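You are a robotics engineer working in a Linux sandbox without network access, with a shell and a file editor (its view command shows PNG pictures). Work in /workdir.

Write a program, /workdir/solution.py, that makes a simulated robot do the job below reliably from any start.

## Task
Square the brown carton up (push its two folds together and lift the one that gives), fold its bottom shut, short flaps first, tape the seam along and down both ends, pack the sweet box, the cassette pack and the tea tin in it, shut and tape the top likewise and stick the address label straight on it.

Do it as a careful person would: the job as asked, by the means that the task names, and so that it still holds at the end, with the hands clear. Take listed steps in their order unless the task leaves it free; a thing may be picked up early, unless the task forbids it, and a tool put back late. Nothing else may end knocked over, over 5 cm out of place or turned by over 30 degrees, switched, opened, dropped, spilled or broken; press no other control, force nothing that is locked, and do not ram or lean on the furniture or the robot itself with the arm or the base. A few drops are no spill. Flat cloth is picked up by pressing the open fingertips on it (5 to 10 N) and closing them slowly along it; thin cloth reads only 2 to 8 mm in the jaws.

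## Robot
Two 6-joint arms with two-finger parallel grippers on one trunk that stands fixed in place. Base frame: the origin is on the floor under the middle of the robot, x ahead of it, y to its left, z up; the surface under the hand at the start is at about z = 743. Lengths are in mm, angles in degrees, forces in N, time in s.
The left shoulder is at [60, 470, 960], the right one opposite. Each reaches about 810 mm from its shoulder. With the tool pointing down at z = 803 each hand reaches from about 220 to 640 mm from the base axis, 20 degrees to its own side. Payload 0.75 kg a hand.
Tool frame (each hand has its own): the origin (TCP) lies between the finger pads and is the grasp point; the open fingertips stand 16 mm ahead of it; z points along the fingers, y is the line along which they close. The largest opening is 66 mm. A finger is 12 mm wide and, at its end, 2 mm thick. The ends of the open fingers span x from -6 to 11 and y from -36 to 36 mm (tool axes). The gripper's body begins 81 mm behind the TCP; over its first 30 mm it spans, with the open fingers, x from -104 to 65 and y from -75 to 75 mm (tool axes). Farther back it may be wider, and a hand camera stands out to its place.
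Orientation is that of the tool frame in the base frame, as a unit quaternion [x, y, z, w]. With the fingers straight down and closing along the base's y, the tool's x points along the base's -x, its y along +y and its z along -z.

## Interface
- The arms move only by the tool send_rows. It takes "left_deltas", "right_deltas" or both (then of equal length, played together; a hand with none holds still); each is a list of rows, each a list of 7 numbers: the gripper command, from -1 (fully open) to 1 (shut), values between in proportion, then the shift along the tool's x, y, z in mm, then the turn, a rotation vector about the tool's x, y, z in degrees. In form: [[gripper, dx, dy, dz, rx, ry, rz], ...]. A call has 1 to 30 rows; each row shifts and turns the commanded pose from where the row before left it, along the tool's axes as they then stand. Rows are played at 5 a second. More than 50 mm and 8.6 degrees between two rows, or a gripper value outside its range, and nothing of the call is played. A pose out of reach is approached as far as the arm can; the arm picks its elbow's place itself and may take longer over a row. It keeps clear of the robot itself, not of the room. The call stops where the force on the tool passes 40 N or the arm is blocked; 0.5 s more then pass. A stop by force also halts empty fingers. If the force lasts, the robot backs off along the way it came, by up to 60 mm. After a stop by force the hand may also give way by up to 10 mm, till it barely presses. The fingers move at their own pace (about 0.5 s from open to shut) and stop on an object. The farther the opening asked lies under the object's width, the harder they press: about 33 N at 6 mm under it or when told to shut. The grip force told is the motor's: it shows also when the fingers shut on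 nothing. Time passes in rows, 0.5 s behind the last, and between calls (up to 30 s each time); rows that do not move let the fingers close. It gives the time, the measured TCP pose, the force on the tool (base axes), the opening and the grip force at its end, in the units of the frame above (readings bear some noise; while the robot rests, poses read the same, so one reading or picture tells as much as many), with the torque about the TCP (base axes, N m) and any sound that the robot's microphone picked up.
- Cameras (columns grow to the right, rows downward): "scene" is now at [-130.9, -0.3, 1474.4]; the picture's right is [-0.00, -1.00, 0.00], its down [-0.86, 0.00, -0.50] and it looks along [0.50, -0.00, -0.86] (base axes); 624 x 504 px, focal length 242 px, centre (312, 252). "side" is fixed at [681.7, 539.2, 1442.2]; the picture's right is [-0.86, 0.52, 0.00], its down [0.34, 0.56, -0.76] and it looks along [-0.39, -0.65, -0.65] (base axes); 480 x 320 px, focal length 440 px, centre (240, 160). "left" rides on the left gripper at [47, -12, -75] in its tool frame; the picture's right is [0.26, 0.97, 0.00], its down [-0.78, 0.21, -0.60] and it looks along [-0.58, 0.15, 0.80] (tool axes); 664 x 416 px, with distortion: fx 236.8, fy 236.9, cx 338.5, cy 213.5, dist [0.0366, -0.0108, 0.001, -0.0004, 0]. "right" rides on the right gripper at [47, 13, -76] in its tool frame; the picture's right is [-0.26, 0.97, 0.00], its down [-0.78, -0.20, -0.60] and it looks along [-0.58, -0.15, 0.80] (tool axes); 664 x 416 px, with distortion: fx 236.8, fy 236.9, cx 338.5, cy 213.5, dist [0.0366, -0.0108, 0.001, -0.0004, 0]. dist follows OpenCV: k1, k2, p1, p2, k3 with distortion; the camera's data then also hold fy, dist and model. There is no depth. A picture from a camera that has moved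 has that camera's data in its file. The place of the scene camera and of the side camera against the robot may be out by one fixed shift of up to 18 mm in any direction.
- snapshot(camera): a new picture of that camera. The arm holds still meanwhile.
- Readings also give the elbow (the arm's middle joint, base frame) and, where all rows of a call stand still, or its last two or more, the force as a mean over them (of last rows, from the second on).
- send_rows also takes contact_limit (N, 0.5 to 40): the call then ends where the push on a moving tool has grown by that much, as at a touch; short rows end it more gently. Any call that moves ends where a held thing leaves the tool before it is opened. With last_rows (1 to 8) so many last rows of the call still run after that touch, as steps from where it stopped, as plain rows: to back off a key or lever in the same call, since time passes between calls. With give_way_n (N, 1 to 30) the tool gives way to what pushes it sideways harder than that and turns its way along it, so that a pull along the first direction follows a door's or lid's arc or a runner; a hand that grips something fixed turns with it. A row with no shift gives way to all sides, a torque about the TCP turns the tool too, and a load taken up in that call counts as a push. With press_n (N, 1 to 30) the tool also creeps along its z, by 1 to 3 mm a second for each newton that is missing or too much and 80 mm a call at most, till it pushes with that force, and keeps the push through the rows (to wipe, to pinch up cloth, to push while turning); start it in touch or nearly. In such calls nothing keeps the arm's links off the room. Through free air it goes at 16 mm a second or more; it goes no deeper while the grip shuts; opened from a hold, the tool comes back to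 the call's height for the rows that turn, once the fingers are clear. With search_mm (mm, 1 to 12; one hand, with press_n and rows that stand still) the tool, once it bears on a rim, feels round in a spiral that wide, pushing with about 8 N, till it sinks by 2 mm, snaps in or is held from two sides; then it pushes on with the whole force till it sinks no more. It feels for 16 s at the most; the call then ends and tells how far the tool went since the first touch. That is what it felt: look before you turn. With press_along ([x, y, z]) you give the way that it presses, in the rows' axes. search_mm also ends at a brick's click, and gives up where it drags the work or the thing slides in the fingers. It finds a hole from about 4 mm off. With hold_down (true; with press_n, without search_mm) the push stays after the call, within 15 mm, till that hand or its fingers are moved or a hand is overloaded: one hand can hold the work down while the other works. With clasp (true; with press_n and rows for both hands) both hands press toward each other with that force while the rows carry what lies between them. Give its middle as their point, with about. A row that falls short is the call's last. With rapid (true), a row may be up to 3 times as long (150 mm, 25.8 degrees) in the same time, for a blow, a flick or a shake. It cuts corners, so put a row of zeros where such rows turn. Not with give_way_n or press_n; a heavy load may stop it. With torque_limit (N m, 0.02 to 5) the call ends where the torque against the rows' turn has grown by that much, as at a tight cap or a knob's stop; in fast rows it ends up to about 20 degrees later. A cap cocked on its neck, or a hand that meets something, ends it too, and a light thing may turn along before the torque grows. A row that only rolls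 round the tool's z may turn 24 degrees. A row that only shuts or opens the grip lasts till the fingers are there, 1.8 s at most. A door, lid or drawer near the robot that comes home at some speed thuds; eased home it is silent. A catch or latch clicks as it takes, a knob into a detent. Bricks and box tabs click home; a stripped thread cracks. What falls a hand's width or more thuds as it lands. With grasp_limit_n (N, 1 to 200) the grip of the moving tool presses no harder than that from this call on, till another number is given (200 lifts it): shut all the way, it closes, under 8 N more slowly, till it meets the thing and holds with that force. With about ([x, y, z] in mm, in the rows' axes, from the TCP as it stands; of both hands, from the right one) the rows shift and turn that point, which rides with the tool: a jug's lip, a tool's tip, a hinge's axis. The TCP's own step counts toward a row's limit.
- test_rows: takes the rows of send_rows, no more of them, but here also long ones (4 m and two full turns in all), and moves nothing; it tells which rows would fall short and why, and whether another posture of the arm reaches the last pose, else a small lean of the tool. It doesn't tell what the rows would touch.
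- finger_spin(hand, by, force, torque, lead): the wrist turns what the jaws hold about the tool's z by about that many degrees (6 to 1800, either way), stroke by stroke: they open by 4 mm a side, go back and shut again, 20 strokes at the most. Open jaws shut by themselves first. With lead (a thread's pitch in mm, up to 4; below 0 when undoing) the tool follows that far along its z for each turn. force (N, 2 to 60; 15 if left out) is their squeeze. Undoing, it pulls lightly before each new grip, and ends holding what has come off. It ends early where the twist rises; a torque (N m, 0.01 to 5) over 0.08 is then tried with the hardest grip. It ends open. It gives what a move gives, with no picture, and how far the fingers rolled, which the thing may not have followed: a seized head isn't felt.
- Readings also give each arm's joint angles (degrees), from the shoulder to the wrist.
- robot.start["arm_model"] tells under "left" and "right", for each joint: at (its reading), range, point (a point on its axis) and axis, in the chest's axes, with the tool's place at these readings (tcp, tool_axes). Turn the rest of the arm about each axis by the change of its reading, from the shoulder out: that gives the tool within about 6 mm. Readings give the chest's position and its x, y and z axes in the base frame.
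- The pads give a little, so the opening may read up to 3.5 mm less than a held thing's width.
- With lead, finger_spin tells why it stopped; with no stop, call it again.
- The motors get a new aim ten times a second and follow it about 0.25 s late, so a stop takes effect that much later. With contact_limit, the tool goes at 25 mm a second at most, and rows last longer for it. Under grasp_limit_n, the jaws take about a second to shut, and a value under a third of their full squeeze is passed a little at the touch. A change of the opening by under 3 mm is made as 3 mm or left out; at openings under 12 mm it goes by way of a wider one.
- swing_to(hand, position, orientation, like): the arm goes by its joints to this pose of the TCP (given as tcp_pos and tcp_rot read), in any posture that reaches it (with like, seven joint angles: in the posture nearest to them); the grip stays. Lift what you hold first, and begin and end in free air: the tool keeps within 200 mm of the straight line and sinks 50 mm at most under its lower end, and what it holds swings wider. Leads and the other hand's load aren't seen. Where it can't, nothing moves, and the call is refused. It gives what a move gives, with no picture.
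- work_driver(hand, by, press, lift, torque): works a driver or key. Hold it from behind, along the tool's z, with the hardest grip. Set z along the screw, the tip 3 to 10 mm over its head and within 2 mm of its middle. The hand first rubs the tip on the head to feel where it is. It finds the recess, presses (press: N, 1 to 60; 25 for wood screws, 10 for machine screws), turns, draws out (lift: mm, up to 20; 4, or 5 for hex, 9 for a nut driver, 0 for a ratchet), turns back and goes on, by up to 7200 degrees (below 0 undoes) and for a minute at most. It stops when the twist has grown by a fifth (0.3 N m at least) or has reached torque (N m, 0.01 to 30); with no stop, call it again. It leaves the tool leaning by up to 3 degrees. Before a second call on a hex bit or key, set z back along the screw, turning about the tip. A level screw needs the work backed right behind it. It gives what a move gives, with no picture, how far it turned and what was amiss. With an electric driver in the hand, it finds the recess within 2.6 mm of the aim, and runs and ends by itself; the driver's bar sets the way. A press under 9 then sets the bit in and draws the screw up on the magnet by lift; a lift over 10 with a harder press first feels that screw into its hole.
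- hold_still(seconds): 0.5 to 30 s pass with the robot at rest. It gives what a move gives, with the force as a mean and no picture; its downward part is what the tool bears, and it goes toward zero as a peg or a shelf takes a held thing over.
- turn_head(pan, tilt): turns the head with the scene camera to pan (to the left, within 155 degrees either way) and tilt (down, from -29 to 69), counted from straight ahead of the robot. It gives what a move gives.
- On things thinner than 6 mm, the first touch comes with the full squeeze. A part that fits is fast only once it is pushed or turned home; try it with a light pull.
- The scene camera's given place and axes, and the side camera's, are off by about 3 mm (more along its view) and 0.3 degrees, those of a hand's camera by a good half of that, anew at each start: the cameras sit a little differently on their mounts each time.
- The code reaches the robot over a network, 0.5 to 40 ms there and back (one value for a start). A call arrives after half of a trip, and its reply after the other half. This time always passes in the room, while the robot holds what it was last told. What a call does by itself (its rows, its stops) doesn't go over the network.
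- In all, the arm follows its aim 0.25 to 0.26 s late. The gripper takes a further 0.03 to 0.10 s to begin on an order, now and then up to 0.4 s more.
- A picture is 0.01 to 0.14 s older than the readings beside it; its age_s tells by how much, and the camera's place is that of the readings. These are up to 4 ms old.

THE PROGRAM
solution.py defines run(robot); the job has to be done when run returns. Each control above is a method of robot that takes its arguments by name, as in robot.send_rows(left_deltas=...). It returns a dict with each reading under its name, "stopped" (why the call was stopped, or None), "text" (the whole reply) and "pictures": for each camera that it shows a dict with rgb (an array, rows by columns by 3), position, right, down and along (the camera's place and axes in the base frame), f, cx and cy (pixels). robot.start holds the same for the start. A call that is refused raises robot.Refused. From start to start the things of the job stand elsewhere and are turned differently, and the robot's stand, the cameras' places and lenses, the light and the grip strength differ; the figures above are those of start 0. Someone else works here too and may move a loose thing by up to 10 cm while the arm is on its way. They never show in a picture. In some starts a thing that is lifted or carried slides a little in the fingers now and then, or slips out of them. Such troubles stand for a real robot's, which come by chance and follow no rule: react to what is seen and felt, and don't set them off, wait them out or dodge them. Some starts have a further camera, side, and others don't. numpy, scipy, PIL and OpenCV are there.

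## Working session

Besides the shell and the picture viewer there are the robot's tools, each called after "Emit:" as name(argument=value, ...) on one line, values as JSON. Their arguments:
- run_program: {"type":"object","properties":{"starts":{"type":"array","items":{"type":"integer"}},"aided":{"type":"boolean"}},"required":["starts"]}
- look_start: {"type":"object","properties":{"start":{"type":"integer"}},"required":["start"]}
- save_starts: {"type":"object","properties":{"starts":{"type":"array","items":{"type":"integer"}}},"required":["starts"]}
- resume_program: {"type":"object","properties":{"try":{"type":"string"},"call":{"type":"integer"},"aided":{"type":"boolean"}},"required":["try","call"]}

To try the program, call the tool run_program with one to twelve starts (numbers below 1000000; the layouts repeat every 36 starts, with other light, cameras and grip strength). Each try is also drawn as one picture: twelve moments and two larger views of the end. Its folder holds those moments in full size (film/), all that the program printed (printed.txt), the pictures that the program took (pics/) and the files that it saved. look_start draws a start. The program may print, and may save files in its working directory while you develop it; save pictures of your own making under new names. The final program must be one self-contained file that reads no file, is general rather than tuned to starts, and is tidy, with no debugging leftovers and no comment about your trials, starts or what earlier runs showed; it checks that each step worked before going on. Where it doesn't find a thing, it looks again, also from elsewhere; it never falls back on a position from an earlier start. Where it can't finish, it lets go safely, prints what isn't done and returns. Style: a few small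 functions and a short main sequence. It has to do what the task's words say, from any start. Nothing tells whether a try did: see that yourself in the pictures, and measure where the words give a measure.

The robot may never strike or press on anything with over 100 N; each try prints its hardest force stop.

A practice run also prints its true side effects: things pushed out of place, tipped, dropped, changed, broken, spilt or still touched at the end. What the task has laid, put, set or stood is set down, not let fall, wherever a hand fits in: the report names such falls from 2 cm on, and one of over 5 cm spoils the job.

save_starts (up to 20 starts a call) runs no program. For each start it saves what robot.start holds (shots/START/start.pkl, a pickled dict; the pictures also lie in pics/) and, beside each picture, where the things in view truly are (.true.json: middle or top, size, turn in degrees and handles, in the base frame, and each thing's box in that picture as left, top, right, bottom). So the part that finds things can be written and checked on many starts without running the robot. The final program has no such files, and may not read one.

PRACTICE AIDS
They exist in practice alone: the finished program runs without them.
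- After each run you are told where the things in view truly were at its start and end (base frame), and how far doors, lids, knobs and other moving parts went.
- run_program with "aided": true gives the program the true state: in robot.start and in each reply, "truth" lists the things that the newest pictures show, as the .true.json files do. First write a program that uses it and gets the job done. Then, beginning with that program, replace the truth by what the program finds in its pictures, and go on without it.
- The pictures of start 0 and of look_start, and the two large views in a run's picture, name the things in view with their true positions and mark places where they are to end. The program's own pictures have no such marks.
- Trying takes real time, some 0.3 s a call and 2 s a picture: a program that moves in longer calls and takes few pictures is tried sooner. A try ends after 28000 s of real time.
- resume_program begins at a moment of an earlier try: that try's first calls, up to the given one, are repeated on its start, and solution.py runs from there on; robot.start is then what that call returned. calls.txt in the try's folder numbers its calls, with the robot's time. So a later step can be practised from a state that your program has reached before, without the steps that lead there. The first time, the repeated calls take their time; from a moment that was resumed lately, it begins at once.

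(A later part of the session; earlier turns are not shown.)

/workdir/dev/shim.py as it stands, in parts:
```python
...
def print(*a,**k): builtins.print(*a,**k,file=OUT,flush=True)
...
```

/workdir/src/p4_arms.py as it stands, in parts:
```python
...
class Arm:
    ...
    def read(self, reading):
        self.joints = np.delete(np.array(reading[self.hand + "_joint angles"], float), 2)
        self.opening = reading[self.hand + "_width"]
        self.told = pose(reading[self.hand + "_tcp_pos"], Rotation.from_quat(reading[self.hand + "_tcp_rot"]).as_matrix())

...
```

Emit:
run_program(starts=[2,6,45,48,51,57,23,40,13,14,18,22], aided=true)

```text
start 2: the program ran to its end; ended at 1092 s after 477 calls; force stops 0; side effects: none; picture: runs/107_start2/film.png
truly, at the start (base frame, mm): brown carton middle [364.0, -140.0, 750.0], turned -97.0 degrees; sweet box middle [420.0, 98.0, 766.0], turned -176.0 degrees; brown carton inside top [317.0, -134.0, 827.0], turned -97.0 degrees; cassette pack middle [440.0, 243.0, 783.0], turned 135.0 degrees; tea tin middle [568.0, 80.0, 783.0], turned 169.0 degrees; address label middle [572.0, 196.0, 823.0], turned -77.0 degrees; brown carton left wall middle [368.0, -105.0, 757.0], turned to 2.0 degrees (shut 90.0, open 0.0); brown carton left bottom flap middle [282.0, -94.0, 757.0], turned to 0.0 degrees (shut 90.0, open 0.0); brown carton front bottom flap middle [273.0, -128.0, 750.0], turned to 0.0 degrees (shut 90.0, open 0.0); brown carton left top flap middle [455.0, -116.0, 757.0], turned to 0.0 degrees (shut 90.0, open 0.0); brown carton front top flap middle [454.0, -151.0, 750.0], turned to 0.0 degrees (shut 90.0, open 0.0); brown carton back wall middle [345.0, -288.0, 759.0], turned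 to 178.0 degrees (shut 90.0, open 0.0); brown carton back bottom flap middle [254.0, -277.0, 759.0], turned to 0.0 degrees (shut 90.0, open 0.0); brown carton back top flap middle [435.0, -300.0, 759.0], turned to 0.0 degrees (shut 90.0, open 0.0); label feeder middle [609.0, 204.0, 786.0], turned -77.0 degrees; brown carton leaflet middle [739.0, -161.0, 881.0], turned -107.0 degrees
truly, at the end (base frame, mm): brown carton middle [455.0, -55.0, 803.0], turned -37.0 degrees; address label middle [388.0, -143.0, 858.0], turned -127.0 degrees; red tape gun middle [440.0, -507.0, 777.0], turned 25.0 degrees; brown carton back wall middle [361.0, -176.0, 803.0], turned to 89.4 degrees (shut 90.0, open 0.0); brown carton back top flap middle [384.0, -146.0, 856.0], turned to 90.2 degrees (shut 90.0, open 0.0); brown carton right top flap middle [467.0, -159.0, 853.0], turned to 89.9 degrees (shut 90.0, open 0.0)
truly, parts that move: brown carton left wall turns from 90 (shut) to 0 (open) degrees: 2 at the start, 2 to 135 on the way, 90.6 at the end; brown carton left bottom flap turns from 90 (shut) to 0 (open) degrees: 0 at the start, 0 to 146.7 on the way, 89.7 at the end; brown carton front bottom flap turns from 90 (shut) to 0 (open) degrees: 0 at the start, -1.4 to 90.9 on the way, 90 at the end; brown carton left top flap turns from 90 (shut) to 0 (open) degrees: 0 at the start, 0 to 91.1 on the way, 89.9 at the end; brown carton front top flap turns from 90 (shut) to 0 (open) degrees: 0 at the start, -93.5 to 90.3 on the way, 90.2 at the end; brown carton back wall turns from 90 (shut) to 0 (open) degrees: 178 at the start, 45 to 178 on the way, 89.4 at the end; brown carton back bottom flap turns from 90 (shut) to 0 (open) degrees: 0 at the start, -1.3 to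 90.9 on the way, 90 at the end; brown carton back top flap turns from 90 (shut) to 0 (open) degrees: 0 at the start, -104.9 to 90.3 on the way, 90.2 at the end

start 6: the program ran to its end; ended at 1444 s after 646 calls; force stops 0; side effects: none; picture: runs/107_start6/film.png
truly, at the start (base frame, mm): brown carton middle [472.0, -102.0, 735.0], turned -114.0 degrees; sweet box middle [343.0, 151.0, 751.0], turned 77.0 degrees; brown carton inside top [429.0, -83.0, 811.0], turned -114.0 degrees; cassette pack middle [528.0, 166.0, 768.0], turned 12.0 degrees; tea tin middle [500.0, 90.0, 768.0], turned -102.0 degrees; address label middle [621.0, 80.0, 808.0], turned -94.0 degrees; brown carton back bottom flap middle [328.0, -203.0, 744.0], turned to 0.0 degrees (shut 90.0, open 0.0); brown carton left bottom flap middle [406.0, -35.0, 741.0], turned to 0.0 degrees (shut 90.0, open 0.0); brown carton front bottom flap middle [389.0, -65.0, 735.0], turned to 0.0 degrees (shut 90.0, open 0.0); brown carton back wall middle [411.0, -240.0, 744.0], turned to 178.0 degrees (shut 90.0, open 0.0); brown carton left wall middle [486.0, -70.0, 741.0], turned to 2.0 degrees (shut 90.0, open 0.0); brown carton back top flap middle [495.0, -276.0, 744.0], turned to 0.0 degrees (shut 90.0, open 0.0); brown carton front top flap middle [556.0, -139.0, 735.0], turned to 0.0 degrees (shut 90.0, open 0.0); brown carton left top flap middle [566.0, -106.0, 741.0], turned to 0.0 degrees (shut 90.0, open 0.0); label feeder middle [659.0, 77.0, 770.0], turned -94.0 degrees
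truly, at the end (base frame, mm): brown carton middle [461.0, -53.0, 788.0], turned -38.0 degrees; address label middle [436.0, -87.0, 843.0], turned -129.0 degrees; red tape gun middle [507.0, -558.0, 762.0], turned -9.0 degrees; brown carton back top flap middle [388.0, -143.0, 841.0], turned to 90.2 degrees (shut 90.0, open 0.0); brown carton back wall middle [364.0, -172.0, 788.0], turned to 89.3 degrees (shut 90.0, open 0.0); brown carton right top flap middle [470.0, -158.0, 837.0], turned to 90.0 degrees (shut 90.0, open 0.0)
truly, parts that move: brown carton back bottom flap turns from 90 (shut) to 0 (open) degrees: 0 at the start, -1 to 90.4 on the way, 90 at the end; brown carton left bottom flap turns from 90 (shut) to 0 (open) degrees: 0 at the start, 0 to 149.3 on the way, 89.7 at the end; brown carton front bottom flap turns from 90 (shut) to 0 (open) degrees: 0 at the start, -0.1 to 90.4 on the way, 90 at the end; brown carton back wall turns from 90 (shut) to 0 (open) degrees: 178 at the start, 45 to 178 on the way, 89.3 at the end; brown carton left wall turns from 90 (shut) to 0 (open) degrees: 2 at the start, 2 to 135 on the way, 90.7 at the end; brown carton back top flap turns from 90 (shut) to 0 (open) degrees: 0 at the start, -102.8 to 90.3 on the way, 90.2 at the end; brown carton front top flap turns from 90 (shut) to 0 (open) degrees: 0 at the start, -90 to 90.3 on the way, 90.3 at the end; brown carton left top flap turns from 90 (shut) to 0 (open) degrees: 0 at the start, 0 to 91.3 on the way, 90 at the end

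start 45: the program ran to its end; ended at 1234 s after 532 calls; force stops 0; side effects: none; picture: runs/107_start45/film.png
truly, at the start (base frame, mm): brown carton middle [378.0, -180.0, 751.0], turned -73.0 degrees; sweet box middle [456.0, 11.0, 767.0], turned -10.0 degrees; brown carton inside top [333.0, -193.0, 827.0], turned -73.0 degrees; cassette pack middle [436.0, 252.0, 784.0], turned 176.0 degrees; tea tin middle [410.0, 138.0, 784.0], turned 135.0 degrees; address label middle [561.0, 125.0, 824.0], turned -96.0 degrees; brown carton left bottom flap middle [284.0, -171.0, 757.0], turned to 0.0 degrees (shut 90.0, open 0.0); brown carton left wall middle [368.0, -146.0, 757.0], turned to 2.0 degrees (shut 90.0, open 0.0); brown carton front bottom flap middle [291.0, -206.0, 751.0], turned to 0.0 degrees (shut 90.0, open 0.0); label feeder middle [599.0, 121.0, 786.0], turned -96.0 degrees; brown carton left top flap middle [452.0, -121.0, 757.0], turned to 0.0 degrees (shut 90.0, open 0.0); brown carton front top flap middle [466.0, -154.0, 751.0], turned to 0.0 degrees (shut 90.0, open 0.0); brown carton back bottom flap middle [333.0, -350.0, 760.0], turned to 0.0 degrees (shut 90.0, open 0.0); brown carton back wall middle [421.0, -324.0, 760.0], turned to 178.0 degrees (shut 90.0, open 0.0); brown carton back top flap middle [509.0, -297.0, 760.0], turned to 0.0 degrees (shut 90.0, open 0.0)
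truly, at the end (base frame, mm): brown carton middle [453.0, -54.0, 804.0], turned -39.0 degrees; address label middle [382.0, -141.0, 859.0], turned -129.0 degrees; red tape gun middle [365.0, -588.0, 778.0], turned -7.0 degrees; brown carton back wall middle [354.0, -172.0, 804.0], turned to 89.2 degrees (shut 90.0, open 0.0); brown carton back top flap middle [378.0, -142.0, 857.0], turned to 90.2 degrees (shut 90.0, open 0.0); brown carton right top flap middle [461.0, -159.0, 853.0], turned to 89.9 degrees (shut 90.0, open 0.0)
truly, parts that move: brown carton left bottom flap turns from 90 (shut) to 0 (open) degrees: 0 at the start, 0 to 153.4 on the way, 89.7 at the end; brown carton left wall turns from 90 (shut) to 0 (open) degrees: 2 at the start, 2 to 135 on the way, 90.8 at the end; brown carton front bottom flap turns from 90 (shut) to 0 (open) degrees: 0 at the start, 0 to 90.8 on the way, 90 at the end; brown carton left top flap turns from 90 (shut) to 0 (open) degrees: 0 at the start, 0 to 93.3 on the way, 89.9 at the end; brown carton front top flap turns from 90 (shut) to 0 (open) degrees: 0 at the start, -94 to 90.3 on the way, 90.2 at the end; brown carton back bottom flap turns from 90 (shut) to 0 (open) degrees: 0 at the start, -0.8 to 90.9 on the way, 90 at the end; brown carton back wall turns from 90 (shut) to 0 (open) degrees: 178 at the start, 45 to 178 on the way, 89.2 at the end; brown carton back top flap turns from 90 (shut) to 0 (open) degrees: 0 at the start, -104.9 to 90.3 on the way, 90.2 at the end

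start 48: the program ran to its end; ended at 1334 s after 587 calls; force stops 1, the hardest at 48 N; side effects: none; picture: runs/107_start48/film.png
truly, at the start (base frame, mm): brown carton middle [492.0, -234.0, 733.0], turned -96.0 degrees; sweet box middle [455.0, 33.0, 749.0], turned 91.0 degrees; brown carton inside top [445.0, -229.0, 809.0], turned -96.0 degrees; cassette pack middle [317.0, 76.0, 766.0], turned 38.0 degrees; tea tin middle [453.0, 212.0, 766.0], turned 169.0 degrees; address label middle [543.0, 39.0, 806.0], turned -96.0 degrees; brown carton left bottom flap middle [409.0, -189.0, 739.0], turned to 0.0 degrees (shut 90.0, open 0.0); label feeder middle [581.0, 34.0, 768.0], turned -96.0 degrees; brown carton front bottom flap middle [401.0, -224.0, 733.0], turned to 0.0 degrees (shut 90.0, open 0.0); brown carton left wall middle [496.0, -199.0, 739.0], turned to 2.0 degrees (shut 90.0, open 0.0); brown carton back bottom flap middle [385.0, -373.0, 742.0], turned to 0.0 degrees (shut 90.0, open 0.0); brown carton back wall middle [476.0, -383.0, 742.0], turned to 178.0 degrees (shut 90.0, open 0.0); brown carton left top flap middle [583.0, -208.0, 739.0], turned to 0.0 degrees (shut 90.0, open 0.0); brown carton front top flap middle [583.0, -244.0, 733.0], turned to 0.0 degrees (shut 90.0, open 0.0)
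truly, at the end (base frame, mm): brown carton middle [462.0, -53.0, 786.0], turned -39.0 degrees; address label middle [482.0, 53.0, 731.0], turned -93.0 degrees; red tape gun middle [370.0, -586.0, 760.0], turned -6.0 degrees; brown carton back top flap middle [387.0, -141.0, 839.0], turned to 90.2 degrees (shut 90.0, open 0.0); brown carton back wall middle [363.0, -171.0, 786.0], turned to 89.0 degrees (shut 90.0, open 0.0); brown carton right top flap middle [470.0, -158.0, 835.0], turned to 90.0 degrees (shut 90.0, open 0.0)
truly, parts that move: brown carton left bottom flap turns from 90 (shut) to 0 (open) degrees: 0 at the start, 0 to 149.8 on the way, 89.7 at the end; brown carton front bottom flap turns from 90 (shut) to 0 (open) degrees: 0 at the start, -1 to 91 on the way, 90 at the end; brown carton left wall turns from 90 (shut) to 0 (open) degrees: 2 at the start, 2 to 135 on the way, 91 at the end; brown carton back bottom flap turns from 90 (shut) to 0 (open) degrees: 0 at the start, -1.4 to 91 on the way, 90 at the end; brown carton back wall turns from 90 (shut) to 0 (open) degrees: 178 at the start, 45 to 178 on the way, 89 at the end; brown carton left top flap turns from 90 (shut) to 0 (open) degrees: 0 at the start, 0 to 94.1 on the way, 90 at the end; brown carton front top flap turns from 90 (shut) to 0 (open) degrees: 0 at the start, -89.2 to 90.3 on the way, 90.3 at the end; brown carton back top flap turns from 90 (shut) to 0 (open) degrees: 0 at the start, -104.8 to 90.3 on the way, 90.2 at the end

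start 51: the program ran to its end; ended at 1198 s after 513 calls; force stops 0; side effects: none; picture: runs/107_start51/film.png
truly, at the start (base frame, mm): brown carton middle [369.0, -318.0, 746.0], turned -101.0 degrees; sweet box middle [319.0, -130.0, 762.0], turned 11.0 degrees; brown carton inside top [323.0, -309.0, 822.0], turned -101.0 degrees; cassette pack middle [336.0, 0.0, 779.0], turned -149.0 degrees; tea tin middle [465.0, 123.0, 779.0], turned 87.0 degrees; address label middle [536.0, -101.0, 819.0], turned -101.0 degrees; brown carton back top flap middle [431.0, -483.0, 755.0], turned to 0.0 degrees (shut 90.0, open 0.0); brown carton front top flap middle [459.0, -336.0, 746.0], turned to 0.0 degrees (shut 90.0, open 0.0); brown carton back wall middle [341.0, -466.0, 755.0], turned to 178.0 degrees (shut 90.0, open 0.0); brown carton left top flap middle [462.0, -300.0, 752.0], turned to 0.0 degrees (shut 90.0, open 0.0); brown carton left wall middle [376.0, -284.0, 752.0], turned to 2.0 degrees (shut 90.0, open 0.0); brown carton back bottom flap middle [251.0, -448.0, 755.0], turned to 0.0 degrees (shut 90.0, open 0.0); brown carton front bottom flap middle [280.0, -301.0, 746.0], turned to 0.0 degrees (shut 90.0, open 0.0); brown carton left bottom flap middle [290.0, -267.0, 752.0], turned to 0.0 degrees (shut 90.0, open 0.0); brown carton leaflet middle [684.0, -475.0, 877.0], turned -101.0 degrees; label feeder middle [574.0, -108.0, 781.0], turned -101.0 degrees
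truly, at the end (base frame, mm): brown carton middle [439.0, -125.0, 799.0], turned -47.0 degrees; address label middle [410.0, -153.0, 854.0], turned -137.0 degrees; red tape gun middle [312.0, -706.0, 773.0], turned -2.0 degrees; brown carton back top flap middle [356.0, -205.0, 852.0], turned to 90.2 degrees (shut 90.0, open 0.0); brown carton right top flap middle [433.0, -232.0, 848.0], turned to 89.9 degrees (shut 90.0, open 0.0); brown carton back wall middle [328.0, -232.0, 799.0], turned to 91.0 degrees (shut 90.0, open 0.0); brown carton right wall middle [460.0, -260.0, 799.0], turned to 89.0 degrees (shut 90.0, open 0.0); brown carton front top flap middle [411.0, -151.0, 852.0], turned to 90.3 degrees (shut 90.0, open 0.0); brown carton left top flap middle [333.0, -124.0, 848.0], turned to 89.9 degrees (shut 90.0, open 0.0); brown carton leaflet middle [684.0, -475.0, 877.0], turned -101.0 degrees
truly, parts that move: brown carton back top flap turns from 90 (shut) to 0 (open) degrees: 0 at the start, -101.6 to 90.3 on the way, 90.2 at the end; brown carton front top flap turns from 90 (shut) to 0 (open) degrees: 0 at the start, -92.3 to 90.3 on the way, 90.3 at the end; brown carton back wall turns from 90 (shut) to 0 (open) degrees: 178 at the start, 45 to 178 on the way, 91 at the end; brown carton left top flap turns from 90 (shut) to 0 (open) degrees: 0 at the start, 0 to 93.4 on the way, 89.9 at the end; brown carton left wall turns from 90 (shut) to 0 (open) degrees: 2 at the start, 2 to 135 on the way, 89 at the end; brown carton back bottom flap turns from 90 (shut) to 0 (open) degrees: 0 at the start, 0 to 90.3 on the way, 90 at the end; brown carton front bottom flap turns from 90 (shut) to 0 (open) degrees: 0 at the start, 0 to 90.3 on the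 way, 90 at the end; brown carton left bottom flap turns from 90 (shut) to 0 (open) degrees: 0 at the start, 0 to 153 on the way, 89.7 at the end

start 57: the program ran to its end; ended at 1157 s after 514 calls; force stops 0; side effects: none; picture: runs/107_start57/film.png
truly, at the start (base frame, mm): sweet box middle [389.0, -47.0, 767.0], turned 100.0 degrees; brown carton inside top [540.0, -257.0, 828.0], turned -83.0 degrees; cassette pack middle [341.0, 137.0, 784.0], turned -122.0 degrees; tea tin middle [634.0, 230.0, 784.0], turned 72.0 degrees; address label middle [480.0, 30.0, 824.0], turned -83.0 degrees; brown carton front bottom flap middle [496.0, -262.0, 751.0], turned to 0.0 degrees (shut 90.0, open 0.0); brown carton left bottom flap middle [495.0, -227.0, 758.0], turned to 0.0 degrees (shut 90.0, open 0.0); label feeder middle [517.0, 35.0, 787.0], turned -83.0 degrees; brown carton back bottom flap middle [513.0, -411.0, 760.0], turned to 0.0 degrees (shut 90.0, open 0.0); brown carton left wall middle [582.0, -217.0, 758.0], turned to 2.0 degrees (shut 90.0, open 0.0); brown carton back wall middle [604.0, -400.0, 760.0], turned to 178.0 degrees (shut 90.0, open 0.0); brown carton left top flap middle [669.0, -207.0, 758.0], turned to 0.0 degrees (shut 90.0, open 0.0); brown carton front top flap middle [677.0, -241.0, 751.0], turned to 0.0 degrees (shut 90.0, open 0.0); brown carton back top flap middle [694.0, -390.0, 760.0], turned to 0.0 degrees (shut 90.0, open 0.0); red tape gun middle [591.0, -603.0, 778.0], turned 28.0 degrees
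truly, at the end (base frame, mm): brown carton middle [457.0, -53.0, 804.0], turned -38.0 degrees; address label middle [432.0, -91.0, 859.0], turned -128.0 degrees; brown carton back wall middle [360.0, -173.0, 804.0], turned to 89.3 degrees (shut 90.0, open 0.0); red tape gun middle [598.0, -605.0, 778.0], turned 26.0 degrees; brown carton back top flap middle [384.0, -143.0, 857.0], turned to 90.2 degrees (shut 90.0, open 0.0); brown carton right top flap middle [467.0, -158.0, 854.0], turned to 90.0 degrees (shut 90.0, open 0.0)
truly, parts that move: brown carton front bottom flap turns from 90 (shut) to 0 (open) degrees: 0 at the start, -0.2 to 90.6 on the way, 90 at the end; brown carton left bottom flap turns from 90 (shut) to 0 (open) degrees: 0 at the start, 0 to 147 on the way, 89.7 at the end; brown carton back bottom flap turns from 90 (shut) to 0 (open) degrees: 0 at the start, -0.8 to 90.6 on the way, 90 at the end; brown carton left wall turns from 90 (shut) to 0 (open) degrees: 2 at the start, 2 to 135 on the way, 90.7 at the end; brown carton back wall turns from 90 (shut) to 0 (open) degrees: 178 at the start, 45 to 178 on the way, 89.3 at the end; brown carton left top flap turns from 90 (shut) to 0 (open) degrees: 0 at the start, 0 to 92.7 on the way, 90 at the end; brown carton front top flap turns from 90 (shut) to 0 (open) degrees: 0 at the start, -91.5 to 90.3 on the way, 90.3 at the end; brown carton back top flap turns from 90 (shut) to 0 (open) degrees: 0 at the start, -100.2 to 90.3 on the way, 90.2 at the end

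start 23: the program ran to its end; ended at 851 s after 373 calls; force stops 0; side effects: pc tea is still touched; pc sweet is still touched; pc tapes is still touched; picture: runs/107_start23/film.png
truly, at the start (base frame, mm): brown carton middle [501.0, -79.0, 734.0], turned -85.0 degrees; sweet box middle [364.0, 54.0, 750.0], turned 10.0 degrees; brown carton inside top [454.0, -83.0, 811.0], turned -85.0 degrees; cassette pack middle [284.0, 200.0, 767.0], turned 62.0 degrees; tea tin middle [443.0, 190.0, 767.0], turned 88.0 degrees; address label middle [532.0, 133.0, 807.0], turned -82.0 degrees; brown carton front bottom flap middle [410.0, -87.0, 734.0], turned to 0.0 degrees (shut 90.0, open 0.0); brown carton left bottom flap middle [411.0, -51.0, 741.0], turned to 0.0 degrees (shut 90.0, open 0.0); brown carton back bottom flap middle [422.0, -236.0, 743.0], turned to 0.0 degrees (shut 90.0, open 0.0); label feeder middle [570.0, 138.0, 770.0], turned -82.0 degrees; brown carton left wall middle [498.0, -44.0, 741.0], turned to 2.0 degrees (shut 90.0, open 0.0); brown carton back wall middle [513.0, -228.0, 743.0], turned to 178.0 degrees (shut 90.0, open 0.0); brown carton left top flap middle [585.0, -37.0, 741.0], turned to 0.0 degrees (shut 90.0, open 0.0); brown carton front top flap middle [592.0, -71.0, 734.0], turned to 0.0 degrees (shut 90.0, open 0.0); brown carton back top flap middle [604.0, -221.0, 743.0], turned to 0.0 degrees (shut 90.0, open 0.0)
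truly, at the end (base frame, mm): brown carton middle [461.0, -105.0, 861.0], turned 8.0 degrees; sweet box middle [-50.0, -1.0, 851.0], turned 180.0 degrees; cassette pack middle [52.0, -85.0, 868.0], turned -30.0 degrees; tea tin middle [54.0, 76.0, 868.0], turned -123.0 degrees; address label middle [532.0, 134.0, 807.0], turned -83.0 degrees; red tape gun middle [516.0, -516.0, 761.0], turned 17.0 degrees
truly, parts that move: brown carton front bottom flap turns from 90 (shut) to 0 (open) degrees: 0 at the start, 0 to 90.3 on the way, 53.2 at the end; brown carton left bottom flap turns from 90 (shut) to 0 (open) degrees: 0 at the start, 0 to 143.3 on the way, 89.5 at the end; brown carton back bottom flap turns from 90 (shut) to 0 (open) degrees: 0 at the start, 0 to 91 on the way, 42.9 at the end; brown carton left wall turns from 90 (shut) to 0 (open) degrees: 2 at the start, 2 to 135 on the way, 87.4 at the end; brown carton back wall turns from 90 (shut) to 0 (open) degrees: 178 at the start, 45 to 178 on the way, 92.6 at the end; brown carton left top flap turns from 90 (shut) to 0 (open) degrees: 0 at the start, -2.1 to 2.3 on the way, -1.4 at the end; brown carton front top flap turns from 90 (shut) to 0 (open) degrees: 0 at the start, -8 to 12.2 on the way, 5.4 at the end; brown carton back top flap turns from 90 (shut) to 0 (open) degrees: 0 at the start, 0 to 18.9 on the way, 7.6 at the end

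start 40: the program ran to its end; ended at 417 s after 210 calls; force stops 0; side effects: pc tea is still touched; pc sweet is still touched; pc tapes is still touched; picture: runs/107_start40/film.png
truly, at the start (base frame, mm): brown carton middle [428.0, -281.0, 752.0], turned -89.0 degrees; sweet box middle [436.0, -117.0, 768.0], turned -12.0 degrees; brown carton inside top [381.0, -281.0, 828.0], turned -89.0 degrees; cassette pack middle [489.0, 169.0, 785.0], turned 93.0 degrees; tea tin middle [345.0, 106.0, 785.0], turned -19.0 degrees; address label middle [548.0, -34.0, 825.0], turned -89.0 degrees; label feeder middle [586.0, -34.0, 787.0], turned -89.0 degrees; brown carton left bottom flap middle [340.0, -247.0, 758.0], turned to 0.0 degrees (shut 90.0, open 0.0); brown carton front bottom flap middle [337.0, -282.0, 752.0], turned to 0.0 degrees (shut 90.0, open 0.0); brown carton left wall middle [428.0, -246.0, 758.0], turned to 2.0 degrees (shut 90.0, open 0.0); brown carton left top flap middle [515.0, -244.0, 758.0], turned to 0.0 degrees (shut 90.0, open 0.0); brown carton back bottom flap middle [339.0, -432.0, 761.0], turned to 0.0 degrees (shut 90.0, open 0.0); brown carton front top flap middle [519.0, -280.0, 752.0], turned to 0.0 degrees (shut 90.0, open 0.0); brown carton back wall middle [430.0, -431.0, 761.0], turned to 178.0 degrees (shut 90.0, open 0.0); brown carton right bottom flap middle [343.0, -467.0, 754.0], turned to -0.0 degrees (shut 90.0, open 0.0); brown carton right wall middle [431.0, -466.0, 754.0], turned to 2.0 degrees (shut 90.0, open 0.0)
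truly, at the end (base frame, mm): brown carton middle [400.0, -226.0, 752.0], turned -90.0 degrees; cassette pack middle [50.0, -82.0, 868.0], turned -29.0 degrees; address label middle [548.0, -34.0, 825.0], turned -89.0 degrees; brown carton right bottom flap middle [314.0, -412.0, 754.0], turned to -0.0 degrees (shut 90.0, open 0.0); brown carton back bottom flap middle [310.0, -377.0, 761.0], turned to 0.0 degrees (shut 90.0, open 0.0); brown carton right wall middle [401.0, -411.0, 754.0], turned to 2.0 degrees (shut 90.0, open 0.0); brown carton back wall middle [401.0, -376.0, 761.0], turned to 178.0 degrees (shut 90.0, open 0.0); red tape gun middle [448.0, -672.0, 779.0], turned 11.0 degrees; brown carton back top flap middle [492.0, -375.0, 761.0], turned to 0.0 degrees (shut 90.0, open 0.0); brown carton front bottom flap middle [309.0, -227.0, 752.0], turned to 0.0 degrees (shut 90.0, open 0.0); brown carton left bottom flap middle [312.0, -191.0, 758.0], turned to 0.0 degrees (shut 90.0, open 0.0)
truly, parts that move: brown carton left bottom flap turns from 90 (shut) to 0 (open) degrees: 0 at the start, 0 to 0 on the way, 0 at the end; brown carton front bottom flap turns from 90 (shut) to 0 (open) degrees: 0 at the start, 0 to 0 on the way, 0 at the end; brown carton left wall turns from 90 (shut) to 0 (open) degrees: 2 at the start, 2 to 2 on the way, 2 at the end; brown carton left top flap turns from 90 (shut) to 0 (open) degrees: 0 at the start, 0 to 0 on the way, 0 at the end; brown carton back bottom flap turns from 90 (shut) to 0 (open) degrees: 0 at the start, 0 to 0 on the way, 0 at the end; brown carton front top flap turns from 90 (shut) to 0 (open) degrees: 0 at the start, 0 to 0 on the way, 0 at the end; brown carton back wall turns from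 90 (shut) to 0 (open) degrees: 178 at the start, 178 to 178 on the way, 178 at the end; brown carton right bottom flap turns from 90 (shut) to 0 (open) degrees: -0 at the start, -0 to -0 on the way, -0 at the end

start 13: the program ran to its end; ended at 482 s after 190 calls; force stops 0; side effects: pc sweet is still touched; pc tapes is still touched; picture: runs/107_start13/film.png
truly, at the start (base frame, mm): brown carton middle [331.0, -193.0, 746.0], turned -107.0 degrees; sweet box middle [366.0, -6.0, 762.0], turned 13.0 degrees; brown carton inside top [286.0, -180.0, 822.0], turned -107.0 degrees; cassette pack middle [339.0, 135.0, 779.0], turned 70.0 degrees; tea tin middle [427.0, 115.0, 779.0], turned 69.0 degrees; address label middle [567.0, 66.0, 819.0], turned -102.0 degrees; brown carton back top flap middle [376.0, -363.0, 755.0], turned to 0.0 degrees (shut 90.0, open 0.0); brown carton front top flap middle [419.0, -220.0, 746.0], turned to 0.0 degrees (shut 90.0, open 0.0); brown carton left top flap middle [425.0, -185.0, 752.0], turned to 0.0 degrees (shut 90.0, open 0.0); brown carton back wall middle [288.0, -337.0, 755.0], turned to 178.0 degrees (shut 90.0, open 0.0); brown carton left wall middle [342.0, -160.0, 752.0], turned to 2.0 degrees (shut 90.0, open 0.0); brown carton back bottom flap middle [201.0, -311.0, 755.0], turned to 0.0 degrees (shut 90.0, open 0.0); red tape gun middle [372.0, -541.0, 773.0], turned 4.0 degrees; brown carton front bottom flap middle [244.0, -167.0, 746.0], turned to 0.0 degrees (shut 90.0, open 0.0); brown carton left bottom flap middle [258.0, -135.0, 752.0], turned to 0.0 degrees (shut 90.0, open 0.0); label feeder middle [604.0, 58.0, 781.0], turned -102.0 degrees
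truly, at the end (base frame, mm): brown carton middle [331.0, -193.0, 746.0], turned -107.0 degrees; sweet box middle [50.0, 79.0, 851.0], turned 180.0 degrees; brown carton inside top [286.0, -180.0, 822.0], turned -107.0 degrees; cassette pack middle [52.0, -86.0, 868.0], turned -30.0 degrees; tea tin middle [506.0, 90.0, 770.0], turned -29.0 degrees; address label middle [567.0, 66.0, 819.0], turned -102.0 degrees; label feeder middle [604.0, 58.0, 781.0], turned -102.0 degrees; brown carton left top flap middle [425.0, -185.0, 752.0], turned to 0.0 degrees (shut 90.0, open 0.0); brown carton left wall middle [342.0, -160.0, 752.0], turned to 2.0 degrees (shut 90.0, open 0.0); brown carton front top flap middle [419.0, -220.0, 746.0], turned to 0.0 degrees (shut 90.0, open 0.0); brown carton left bottom flap middle [258.0, -135.0, 752.0], turned to 0.0 degrees (shut 90.0, open 0.0); brown carton front bottom flap middle [244.0, -167.0, 746.0], turned to 0.0 degrees (shut 90.0, open 0.0)
truly, parts that move: brown carton back top flap turns from 90 (shut) to 0 (open) degrees: 0 at the start, 0 to 0 on the way, 0 at the end; brown carton front top flap turns from 90 (shut) to 0 (open) degrees: 0 at the start, 0 to 0 on the way, 0 at the end; brown carton left top flap turns from 90 (shut) to 0 (open) degrees: 0 at the start, 0 to 0 on the way, 0 at the end; brown carton back wall turns from 90 (shut) to 0 (open) degrees: 178 at the start, 178 to 178 on the way, 178 at the end; brown carton left wall turns from 90 (shut) to 0 (open) degrees: 2 at the start, 2 to 2 on the way, 2 at the end; brown carton back bottom flap turns from 90 (shut) to 0 (open) degrees: 0 at the start, 0 to 0 on the way, 0 at the end; brown carton front bottom flap turns from 90 (shut) to 0 (open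) degrees: 0 at the start, 0 to 0 on the way, 0 at the end; brown carton left bottom flap turns from 90 (shut) to 0 (open) degrees: 0 at the start, 0 to 0 on the way, 0 at the end

start 14: the program ran to its end; ended at 320 s after 147 calls; force stops 0; side effects: pc tea is still touched; pc tapes is still touched; picture: runs/107_start14/film.png
truly, at the start (base frame, mm): brown carton middle [332.0, -266.0, 732.0], turned -92.0 degrees; sweet box middle [373.0, -13.0, 749.0], turned -170.0 degrees; brown carton inside top [285.0, -264.0, 809.0], turned -92.0 degrees; cassette pack middle [429.0, 81.0, 766.0], turned -171.0 degrees; tea tin middle [347.0, 237.0, 766.0], turned 58.0 degrees; address label middle [576.0, 74.0, 806.0], turned -112.0 degrees; brown carton left wall middle [334.0, -230.0, 739.0], turned to 2.0 degrees (shut 90.0, open 0.0); brown carton left top flap middle [421.0, -234.0, 739.0], turned to 0.0 degrees (shut 90.0, open 0.0); brown carton left bottom flap middle [246.0, -227.0, 739.0], turned to 0.0 degrees (shut 90.0, open 0.0); brown carton front top flap middle [424.0, -269.0, 732.0], turned to 0.0 degrees (shut 90.0, open 0.0); brown carton front bottom flap middle [241.0, -262.0, 732.0], turned to 0.0 degrees (shut 90.0, open 0.0); brown carton back wall middle [327.0, -415.0, 742.0], turned to 178.0 degrees (shut 90.0, open 0.0); brown carton back top flap middle [418.0, -419.0, 742.0], turned to 0.0 degrees (shut 90.0, open 0.0); brown carton back bottom flap middle [236.0, -412.0, 742.0], turned to 0.0 degrees (shut 90.0, open 0.0); label feeder middle [611.0, 60.0, 768.0], turned -112.0 degrees; brown carton leaflet middle [695.0, -262.0, 863.0], turned -100.0 degrees
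truly, at the end (base frame, mm): sweet box middle [297.0, -1.0, 749.0], turned -174.0 degrees; brown carton inside top [285.0, -264.0, 809.0], turned -92.0 degrees; cassette pack middle [54.0, -84.0, 868.0], turned 150.0 degrees; tea tin middle [56.0, 79.0, 868.0], turned -151.0 degrees; address label middle [576.0, 74.0, 806.0], turned -112.0 degrees; brown carton back wall middle [327.0, -415.0, 742.0], turned to 178.0 degrees (shut 90.0, open 0.0); brown carton back bottom flap middle [236.0, -412.0, 742.0], turned to 0.0 degrees (shut 90.0, open 0.0); brown carton back top flap middle [418.0, -419.0, 742.0], turned to 0.0 degrees (shut 90.0, open 0.0); red tape gun middle [441.0, -605.0, 760.0], turned 2.0 degrees; brown carton front bottom flap middle [241.0, -262.0, 732.0], turned to 0.0 degrees (shut 90.0, open 0.0); brown carton front top flap middle [424.0, -269.0, 732.0], turned to 0.0 degrees (shut 90.0, open 0.0); brown carton left wall middle [334.0, -230.0, 739.0], turned to 2.0 degrees (shut 90.0, open 0.0); brown carton left bottom flap middle [246.0, -227.0, 739.0], turned to 0.0 degrees (shut 90.0, open 0.0); brown carton left top flap middle [421.0, -234.0, 739.0], turned to 0.0 degrees (shut 90.0, open 0.0)
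truly, parts that move: brown carton left wall turns from 90 (shut) to 0 (open) degrees: 2 at the start, 2 to 2 on the way, 2 at the end; brown carton left top flap turns from 90 (shut) to 0 (open) degrees: 0 at the start, 0 to 0 on the way, 0 at the end; brown carton left bottom flap turns from 90 (shut) to 0 (open) degrees: 0 at the start, 0 to 0 on the way, 0 at the end; brown carton front top flap turns from 90 (shut) to 0 (open) degrees: 0 at the start, 0 to 0 on the way, 0 at the end; brown carton front bottom flap turns from 90 (shut) to 0 (open) degrees: 0 at the start, 0 to 0 on the way, 0 at the end; brown carton back wall turns from 90 (shut) to 0 (open) degrees: 178 at the start, 178 to 178 on the way, 178 at the end; brown carton back top flap turns from 90 (shut) to 0 (open) degrees: 0 at the start, 0 to 0 on the way, 0 at the end; brown carton back bottom flap turns from 90 (shut) to 0 (open) degrees: 0 at the start, 0 to 0 on the way, 0 at the end

start 18: the program ran to its end; ended at 1186 s after 514 calls; force stops 0; side effects: none; picture: runs/107_start18/film.png
truly, at the start (base frame, mm): brown carton middle [324.0, -134.0, 744.0], turned -80.0 degrees; sweet box middle [392.0, 78.0, 760.0], turned 1.0 degrees; brown carton inside top [278.0, -142.0, 820.0], turned -80.0 degrees; cassette pack middle [334.0, 205.0, 777.0], turned -168.0 degrees; tea tin middle [532.0, 314.0, 777.0], turned -45.0 degrees; address label middle [541.0, 151.0, 817.0], turned -109.0 degrees; brown carton left wall middle [318.0, -99.0, 750.0], turned to 2.0 degrees (shut 90.0, open 0.0); brown carton left top flap middle [404.0, -84.0, 750.0], turned to 0.0 degrees (shut 90.0, open 0.0); brown carton left bottom flap middle [232.0, -114.0, 750.0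], turned to 0.0 degrees (shut 90.0, open 0.0); brown carton front top flap middle [414.0, -118.0, 744.0], turned to 0.0 degrees (shut 90.0, open 0.0); brown carton front bottom flap middle [234.0, -150.0, 744.0], turned to 0.0 degrees (shut 90.0, open 0.0); brown carton back wall middle [350.0, -282.0, 753.0], turned to 178.0 degrees (shut 90.0, open 0.0); brown carton back top flap middle [440.0, -266.0, 753.0], turned to 0.0 degrees (shut 90.0, open 0.0); brown carton back bottom flap middle [260.0, -297.0, 753.0], turned to 0.0 degrees (shut 90.0, open 0.0); label feeder middle [577.0, 139.0, 779.0], turned -109.0 degrees; red tape gun middle [387.0, -463.0, 771.0], turned 28.0 degrees
truly, at the end (base frame, mm): brown carton middle [454.0, -61.0, 797.0], turned -39.0 degrees; address label middle [382.0, -151.0, 852.0], turned -129.0 degrees; red tape gun middle [387.0, -465.0, 771.0], turned 28.0 degrees; brown carton back top flap middle [380.0, -150.0, 850.0], turned to 90.2 degrees (shut 90.0, open 0.0); brown carton back wall middle [356.0, -180.0, 797.0], turned to 89.6 degrees (shut 90.0, open 0.0); brown carton right top flap middle [463.0, -166.0, 846.0], turned to 89.9 degrees (shut 90.0, open 0.0); brown carton right wall middle [492.0, -191.0, 797.0], turned to 90.4 degrees (shut 90.0, open 0.0)
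truly, parts that move: brown carton left wall turns from 90 (shut) to 0 (open) degrees: 2 at the start, 2 to 135 on the way, 90.4 at the end; brown carton left top flap turns from 90 (shut) to 0 (open) degrees: 0 at the start, 0 to 92 on the way, 89.9 at the end; brown carton left bottom flap turns from 90 (shut) to 0 (open) degrees: 0 at the start, 0 to 152.7 on the way, 89.7 at the end; brown carton front top flap turns from 90 (shut) to 0 (open) degrees: 0 at the start, -91.1 to 90.3 on the way, 90.2 at the end; brown carton front bottom flap turns from 90 (shut) to 0 (open) degrees: 0 at the start, 0 to 90.4 on the way, 90 at the end; brown carton back wall turns from 90 (shut) to 0 (open) degrees: 178 at the start, 45 to 178 on the way, 89.6 at the end; brown carton back top flap turns from 90 (shut) to 0 (open) degrees: 0 at the start, -102.4 to 90.3 on the way, 90.2 at the end; brown carton back bottom flap turns from 90 (shut) to 0 (open) degrees: 0 at the start, 0 to 90.5 on the way, 90 at the end

start 22: the program ran to its end; ended at 1489 s after 649 calls; force stops 0; side effects: none; picture: runs/107_start22/film.png
truly, at the start (base frame, mm): sweet box middle [414.0, -7.0, 768.0], turned -6.0 degrees; brown carton inside top [396.0, -197.0, 828.0], turned -98.0 degrees; cassette pack middle [493.0, 200.0, 785.0], turned -109.0 degrees; tea tin middle [574.0, 147.0, 785.0], turned 122.0 degrees; address label middle [598.0, 23.0, 825.0], turned -98.0 degrees; brown carton left bottom flap middle [361.0, -156.0, 758.0], turned to 0.0 degrees (shut 90.0, open 0.0); brown carton front bottom flap middle [352.0, -190.0, 751.0], turned to 0.0 degrees (shut 90.0, open 0.0); brown carton left wall middle [448.0, -168.0, 758.0], turned to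 2.0 degrees (shut 90.0, open 0.0); brown carton back bottom flap middle [332.0, -339.0, 760.0], turned to 0.0 degrees (shut 90.0, open 0.0); brown carton back wall middle [422.0, -351.0, 760.0], turned to 178.0 degrees (shut 90.0, open 0.0); brown carton left top flap middle [534.0, -180.0, 758.0], turned to 0.0 degrees (shut 90.0, open 0.0); brown carton front top flap middle [533.0, -216.0, 751.0], turned to 0.0 degrees (shut 90.0, open 0.0); brown carton back top flap middle [513.0, -364.0, 760.0], turned to 0.0 degrees (shut 90.0, open 0.0); label feeder middle [636.0, 18.0, 787.0], turned -98.0 degrees
truly, at the end (base frame, mm): brown carton middle [456.0, -95.0, 804.0], turned -38.0 degrees; address label middle [435.0, -125.0, 860.0], turned -128.0 degrees; red tape gun middle [412.0, -593.0, 779.0], turned 1.0 degrees; brown carton back top flap middle [384.0, -185.0, 858.0], turned to 90.2 degrees (shut 90.0, open 0.0); brown carton back wall middle [360.0, -216.0, 804.0], turned to 89.5 degrees (shut 90.0, open 0.0); brown carton right top flap middle [467.0, -200.0, 854.0], turned to 89.9 degrees (shut 90.0, open 0.0); brown carton right wall middle [496.0, -224.0, 804.0], turned to 90.5 degrees (shut 90.0, open 0.0)
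truly, parts that move: brown carton left bottom flap turns from 90 (shut) to 0 (open) degrees: 0 at the start, 0 to 143.1 on the way, 89.7 at the end; brown carton front bottom flap turns from 90 (shut) to 0 (open) degrees: 0 at the start, -1.5 to 90.6 on the way, 90 at the end; brown carton left wall turns from 90 (shut) to 0 (open) degrees: 2 at the start, 2 to 135 on the way, 90.5 at the end; brown carton back bottom flap turns from 90 (shut) to 0 (open) degrees: 0 at the start, -1.4 to 90.6 on the way, 90 at the end; brown carton back wall turns from 90 (shut) to 0 (open) degrees: 178 at the start, 45 to 178 on the way, 89.5 at the end; brown carton left top flap turns from 90 (shut) to 0 (open) degrees: 0 at the start, 0 to 90 on the way, 89.9 at the end; brown carton front top flap turns from 90 (shut) to 0 (open) degrees: 0 at the start, -92.4 to 90.3 on the way, 90.2 at the end; brown carton back top flap turns from 90 (shut) to 0 (open) degrees: 0 at the start, -100.8 to 90.3 on the way, 90.2 at the end
```

```bash
cd /workdir && cat > o2 <<'E'
#!/bin/bash
# compact logs
cd /workdir; N=${1:-$(ls -dt runs/* | head -1 | xargs basename | cut -c1-3)}
for d in $(ls -dv runs/${N}_start${2:-*}); do echo "== $(basename $d)"; python3 - $d/out.txt <<'P'
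import re,sys
s=open(sys.argv[1]).read().replace('\n',' ')
s=re.sub(r'\[\d+ (rip|snap|, )+\]','',s); s=re.sub(r' plan g\S+ \S+ \S+','',s); s=re.sub(r' dz \S+','',s); s=re.sub(r' +',' ',s)
s=re.sub(r'(\d+:\w+@\d+ )+(\d+:\w+@\d+)',r'\2',s); s=re.sub(r'stopped in row|the force on the tool passed its limit|it found no way there; nothing moved','',s)
print(s[:int(__import__('os').environ.get('W',900))])
P
done; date
E
chmod +x o2; ./o2
```

```text
== 107_start2
0:survey@1 tape(-6 -3 0) s5(380 -130 -90) t8(410 -110 -40) 8:square@115 [o14 cart moved 28] 10:bend@151 !! 161  21 (left hand): the held thing left the tool; the commanded pose is no [-4.1, 5.5, -2.1] [1.2, 0.8, 1.4] 24:park@470 cpu 253 t 1091.7 
== 107_start6
0:survey@1 tape(-6 1 -1) cart(-4 0 -1) s6(380 -80 -90) t6(410 -110 -40) 7:drag@113 [o16 cart moved 29] [o20 cart moved 27] 11:tape@213 o35 held tape slid (13 -2 -5) err (-3 1 -6) [gaps 22 (52 10)] FAILED the tape has gaps tape o45 held tape slid (-6 -2 7) err (-6 4 -6) 19:tape@512 o79 held tape slid (2 0 1) err (-4 5 -8) 24:park@639 cpu 305 t 1443.8 
== 107_start13
0:survey@1 s7(355 -130 -90) t8(410 -110 -40) 1:shelve@53 [61 thud] !! 61  5 (left hand): the held thing left the tool; the commanded pose is now [-1.0, 1.7, -1.1] [-0.5, 0.4, -0.2] FAILED the tea tin is not where it should be shelve put reach o3 sought tea t (506 89 152 0) True [506.0, 90.0, 770.0] -29.0 89 2:shelve@88 !! 97  7 (left hand): the held thing left the tool; the commanded pose is now [-2.0, 4.6, 0.1] [1.0, 0.7, -0.3] FAILED the sweet box is not where it should be shelve pick rise o8 sought sweet (364 -7 13 0) False [366.0, -5.0, 762.0] 13.0 0 3:shelve@127 FAILED the tea tin is not where it should be shelve pick rise o13 sought tea t (505 89 152 0) True [506.0, 90.0, 770.0] -29.0 89 FAILED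 the tea tin is not where it should be shelve pick rise o15 sought tea t (506 89 152 0) True [506.0, 90.0, 770.0] -29.0 89 FAILED the tea tin is not where it should be shelve pick rise o17 so
== 107_start14
0:survey@1 tape(5 3 0) cart(4 5 0) s4(380 -130 -90) t6(410 -110 -40) 2:shelve@67 FAILED the sweet box is not where it should be shelve pick rise o6 sought sweet (190 -6 3 0) False [297.0, -1.0, 749.0] -174.0 0 3:shelve@102 [105 right hand out of reach, approached as far as the arm can: row 21 (row 21: the arm would meet the ro] FAILED right hand out of reach, approached as far as the arm can shelve pick approach [115 right hand out of reach, approached as far as the arm can: row 21 (row 21: the arm would meet the ro] FAILED right hand out of reach, approached as far as the arm can shelve pick approach [125 right hand out of reach, approached as far as the arm can: row 21 (row 21: the arm would meet the ro] FAILED right hand out of reach, approached as far as the arm can shelve pick approach [135 right hand out of reach, approached as far as the arm can: row 21 (row 21: the arm would meet
== 107_start18
0:survey@1 tape(-5 -1 0) leaf(-3 -4 -1) s4(380 -130 -90) t8(410 -110 -40) 11:tape@189 o30 held tape slid (4 -2 -3) err (9 -5 -2) 24:park@507 cpu 251 t 1186.0 
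== 107_start22
0:survey@1 swee(5 5 0) cass(3 7 1) tea (4 8 0) tape(11 6 0) feed(4 7 1) cart(4 6 0) leaf(8 9 1) s7(380 -130 -90) t9(410 -110 -40) 8:square@131 [o16 cart moved 28] FAILED neither fold gives square [o21 cart moved 26] [o23 cart moved 29] 10:bend@228 !! 236  21 (right hand): the held thing left the tool; the commanded pose is n [-2.6, 3.3, 0.9] [1.5, 0.8, 0.7] !! 237  1 (right hand): the held thing left the tool; the commanded pose is no [1.2, -3.5, 1.3] [1.3, 2.9, 3.7] 11:tape@242 o37 held tape slid (3 -4 1) err (15 -12 2) !! 309  3 (right hand): the held thing left the tool; the commanded pose is no [-1.4, 2.1, 1.4] [0.4, 0.4, -0.7] FAILED the tape gun is not where it should be lay_down put sink o38 sought tape (406 -615 18 0) False [398.0, -623.0, 779.0] 17.0 0 o40 held tape slid (3 -2 -4) err (10 -7 2) 18:bend@463 o64 carto (88) (-57 87 4 50) (392 -117 -33) err (2) (0 1 36 38) (4 4 -1 0
== 107_start23
0:survey@1 s7(355 -130 -90) t7(410 -110 -40) 8:square@126 FAILED the carton does not stay square square 10:bend@192 !! 201  21 (left hand): the held thing left the tool; the commanded pose is no [-0.3, 2.5, 1.1] [0.2, 2.0, 0.8] 11:tape@207 [o27 cart moved 48] o27 carto (88) (3 88 50 85) (447 -77 -47) err (0) (90 1 -2 -1) (-3 -1 -1 0) o28 carto (88) (3 88 50 85) (447 -77 -47) err (-1) (89 1 0 -1) (-3 -1 0 0) o29 carto (88) (4 90 90 90) (450 -74 -47) err (-1) (85 -1 0 -6) (-4 0 -1 0) [255 refused ] o31 carto (88) (4 90 90 90) (450 -74 -47) err (-3) (82 0 -2 -6) (-4 -2 0 0) o32 held tape slid (-19 1 15) err (3 -2 1) truth misfit (10) [o35 cart moved 127] o35 carto (90) (4 88 71 88) (398 -12 -17) err (0) (82 1 17 -5) (92 56 -44 0) [o36 cart moved 79] o36 carto (90) (4 88 53 87) (407 -5 -15) err (0) (82 2 35 -3) (148 92 -54 0) o37 carto (90) (7 88 53 87) (430 -5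 1) err (0) (79 2 35 -3) (124 9
== 107_start40
0:survey@1 swee(4 -5 -1) cass(6 -4 0) tea (5 -3 0) tape(2 -5 -1) feed(4 -7 -1) leaf(3 -10 -1) s7(355 -130 -90) t5(410 -110 -40) 3:shelve@86 o9 held sweet slid (1 -2 -3) err (-13 -5 -10) 7:drag@104 [o12 cart moved 136] [o14 cart moved 117] [o16 cart moved 110] [o18 cart moved 90] 8:square@145 FAILED the left hand does not get at the carton square approach reach FAILED the left hand does not get at the carton square approach reach FAILED the left hand does not get at the carton square approach reach FAILED the left hand does not get at the carton square approach reach Not done: squaring the carton, and all that follows it (the left hand does not get at the carton). cpu 153 t 416.6 
== 107_start45
0:survey@1 s7(380 -130 -90) t9(410 -110 -40) 10:bend@177 !! 186  21 (left hand): the held thing left the tool; the commanded pose is no [-1.7, 2.7, 1.8] [0.8, 0.4, -0.5] 19:tape@407 o63 held tape slid (8 -1 -5) err (8 -3 -4) 24:park@525 cpu 261 t 1234.3 
== 107_start48
0:survey@1 s6(355 -130 -83) t6(410 -110 -40) 3:shelve@86 !! 92  7 (right hand):  at 48 N (the re [-0.8, 1.1, -0.3] [0.5, 0.4, -0.7] FAILED  7 (right hand):  shelve pick sink 8:square@154 [o19 cart moved 26] 23:check_label@526 FAILED the label is not straight on the carton check_label FAILED the label is not straight on the carton check_label FAILED the label is not straight on the carton check_label FAILED the label is not straight on the carton check_label Not done: labelling it, and all that follows it (the label is not straight on the carton). cpu 271 t 1334.3 
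== 107_start51
0:survey@1 tape(4 0 0) cart(4 2 0) s7(330 -155 -90) t6(385 -160 -50) 8:square@129 [o16 cart moved 27] 24:park@506 cpu 256 t 1197.5 
== 107_start57
0:survey@1 s-1(355 -130 -76) t6(410 -110 -40) 8:square@141 [o18 cart moved 29] 24:park@507 cpu 284 t 1156.7 
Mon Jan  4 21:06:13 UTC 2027
```

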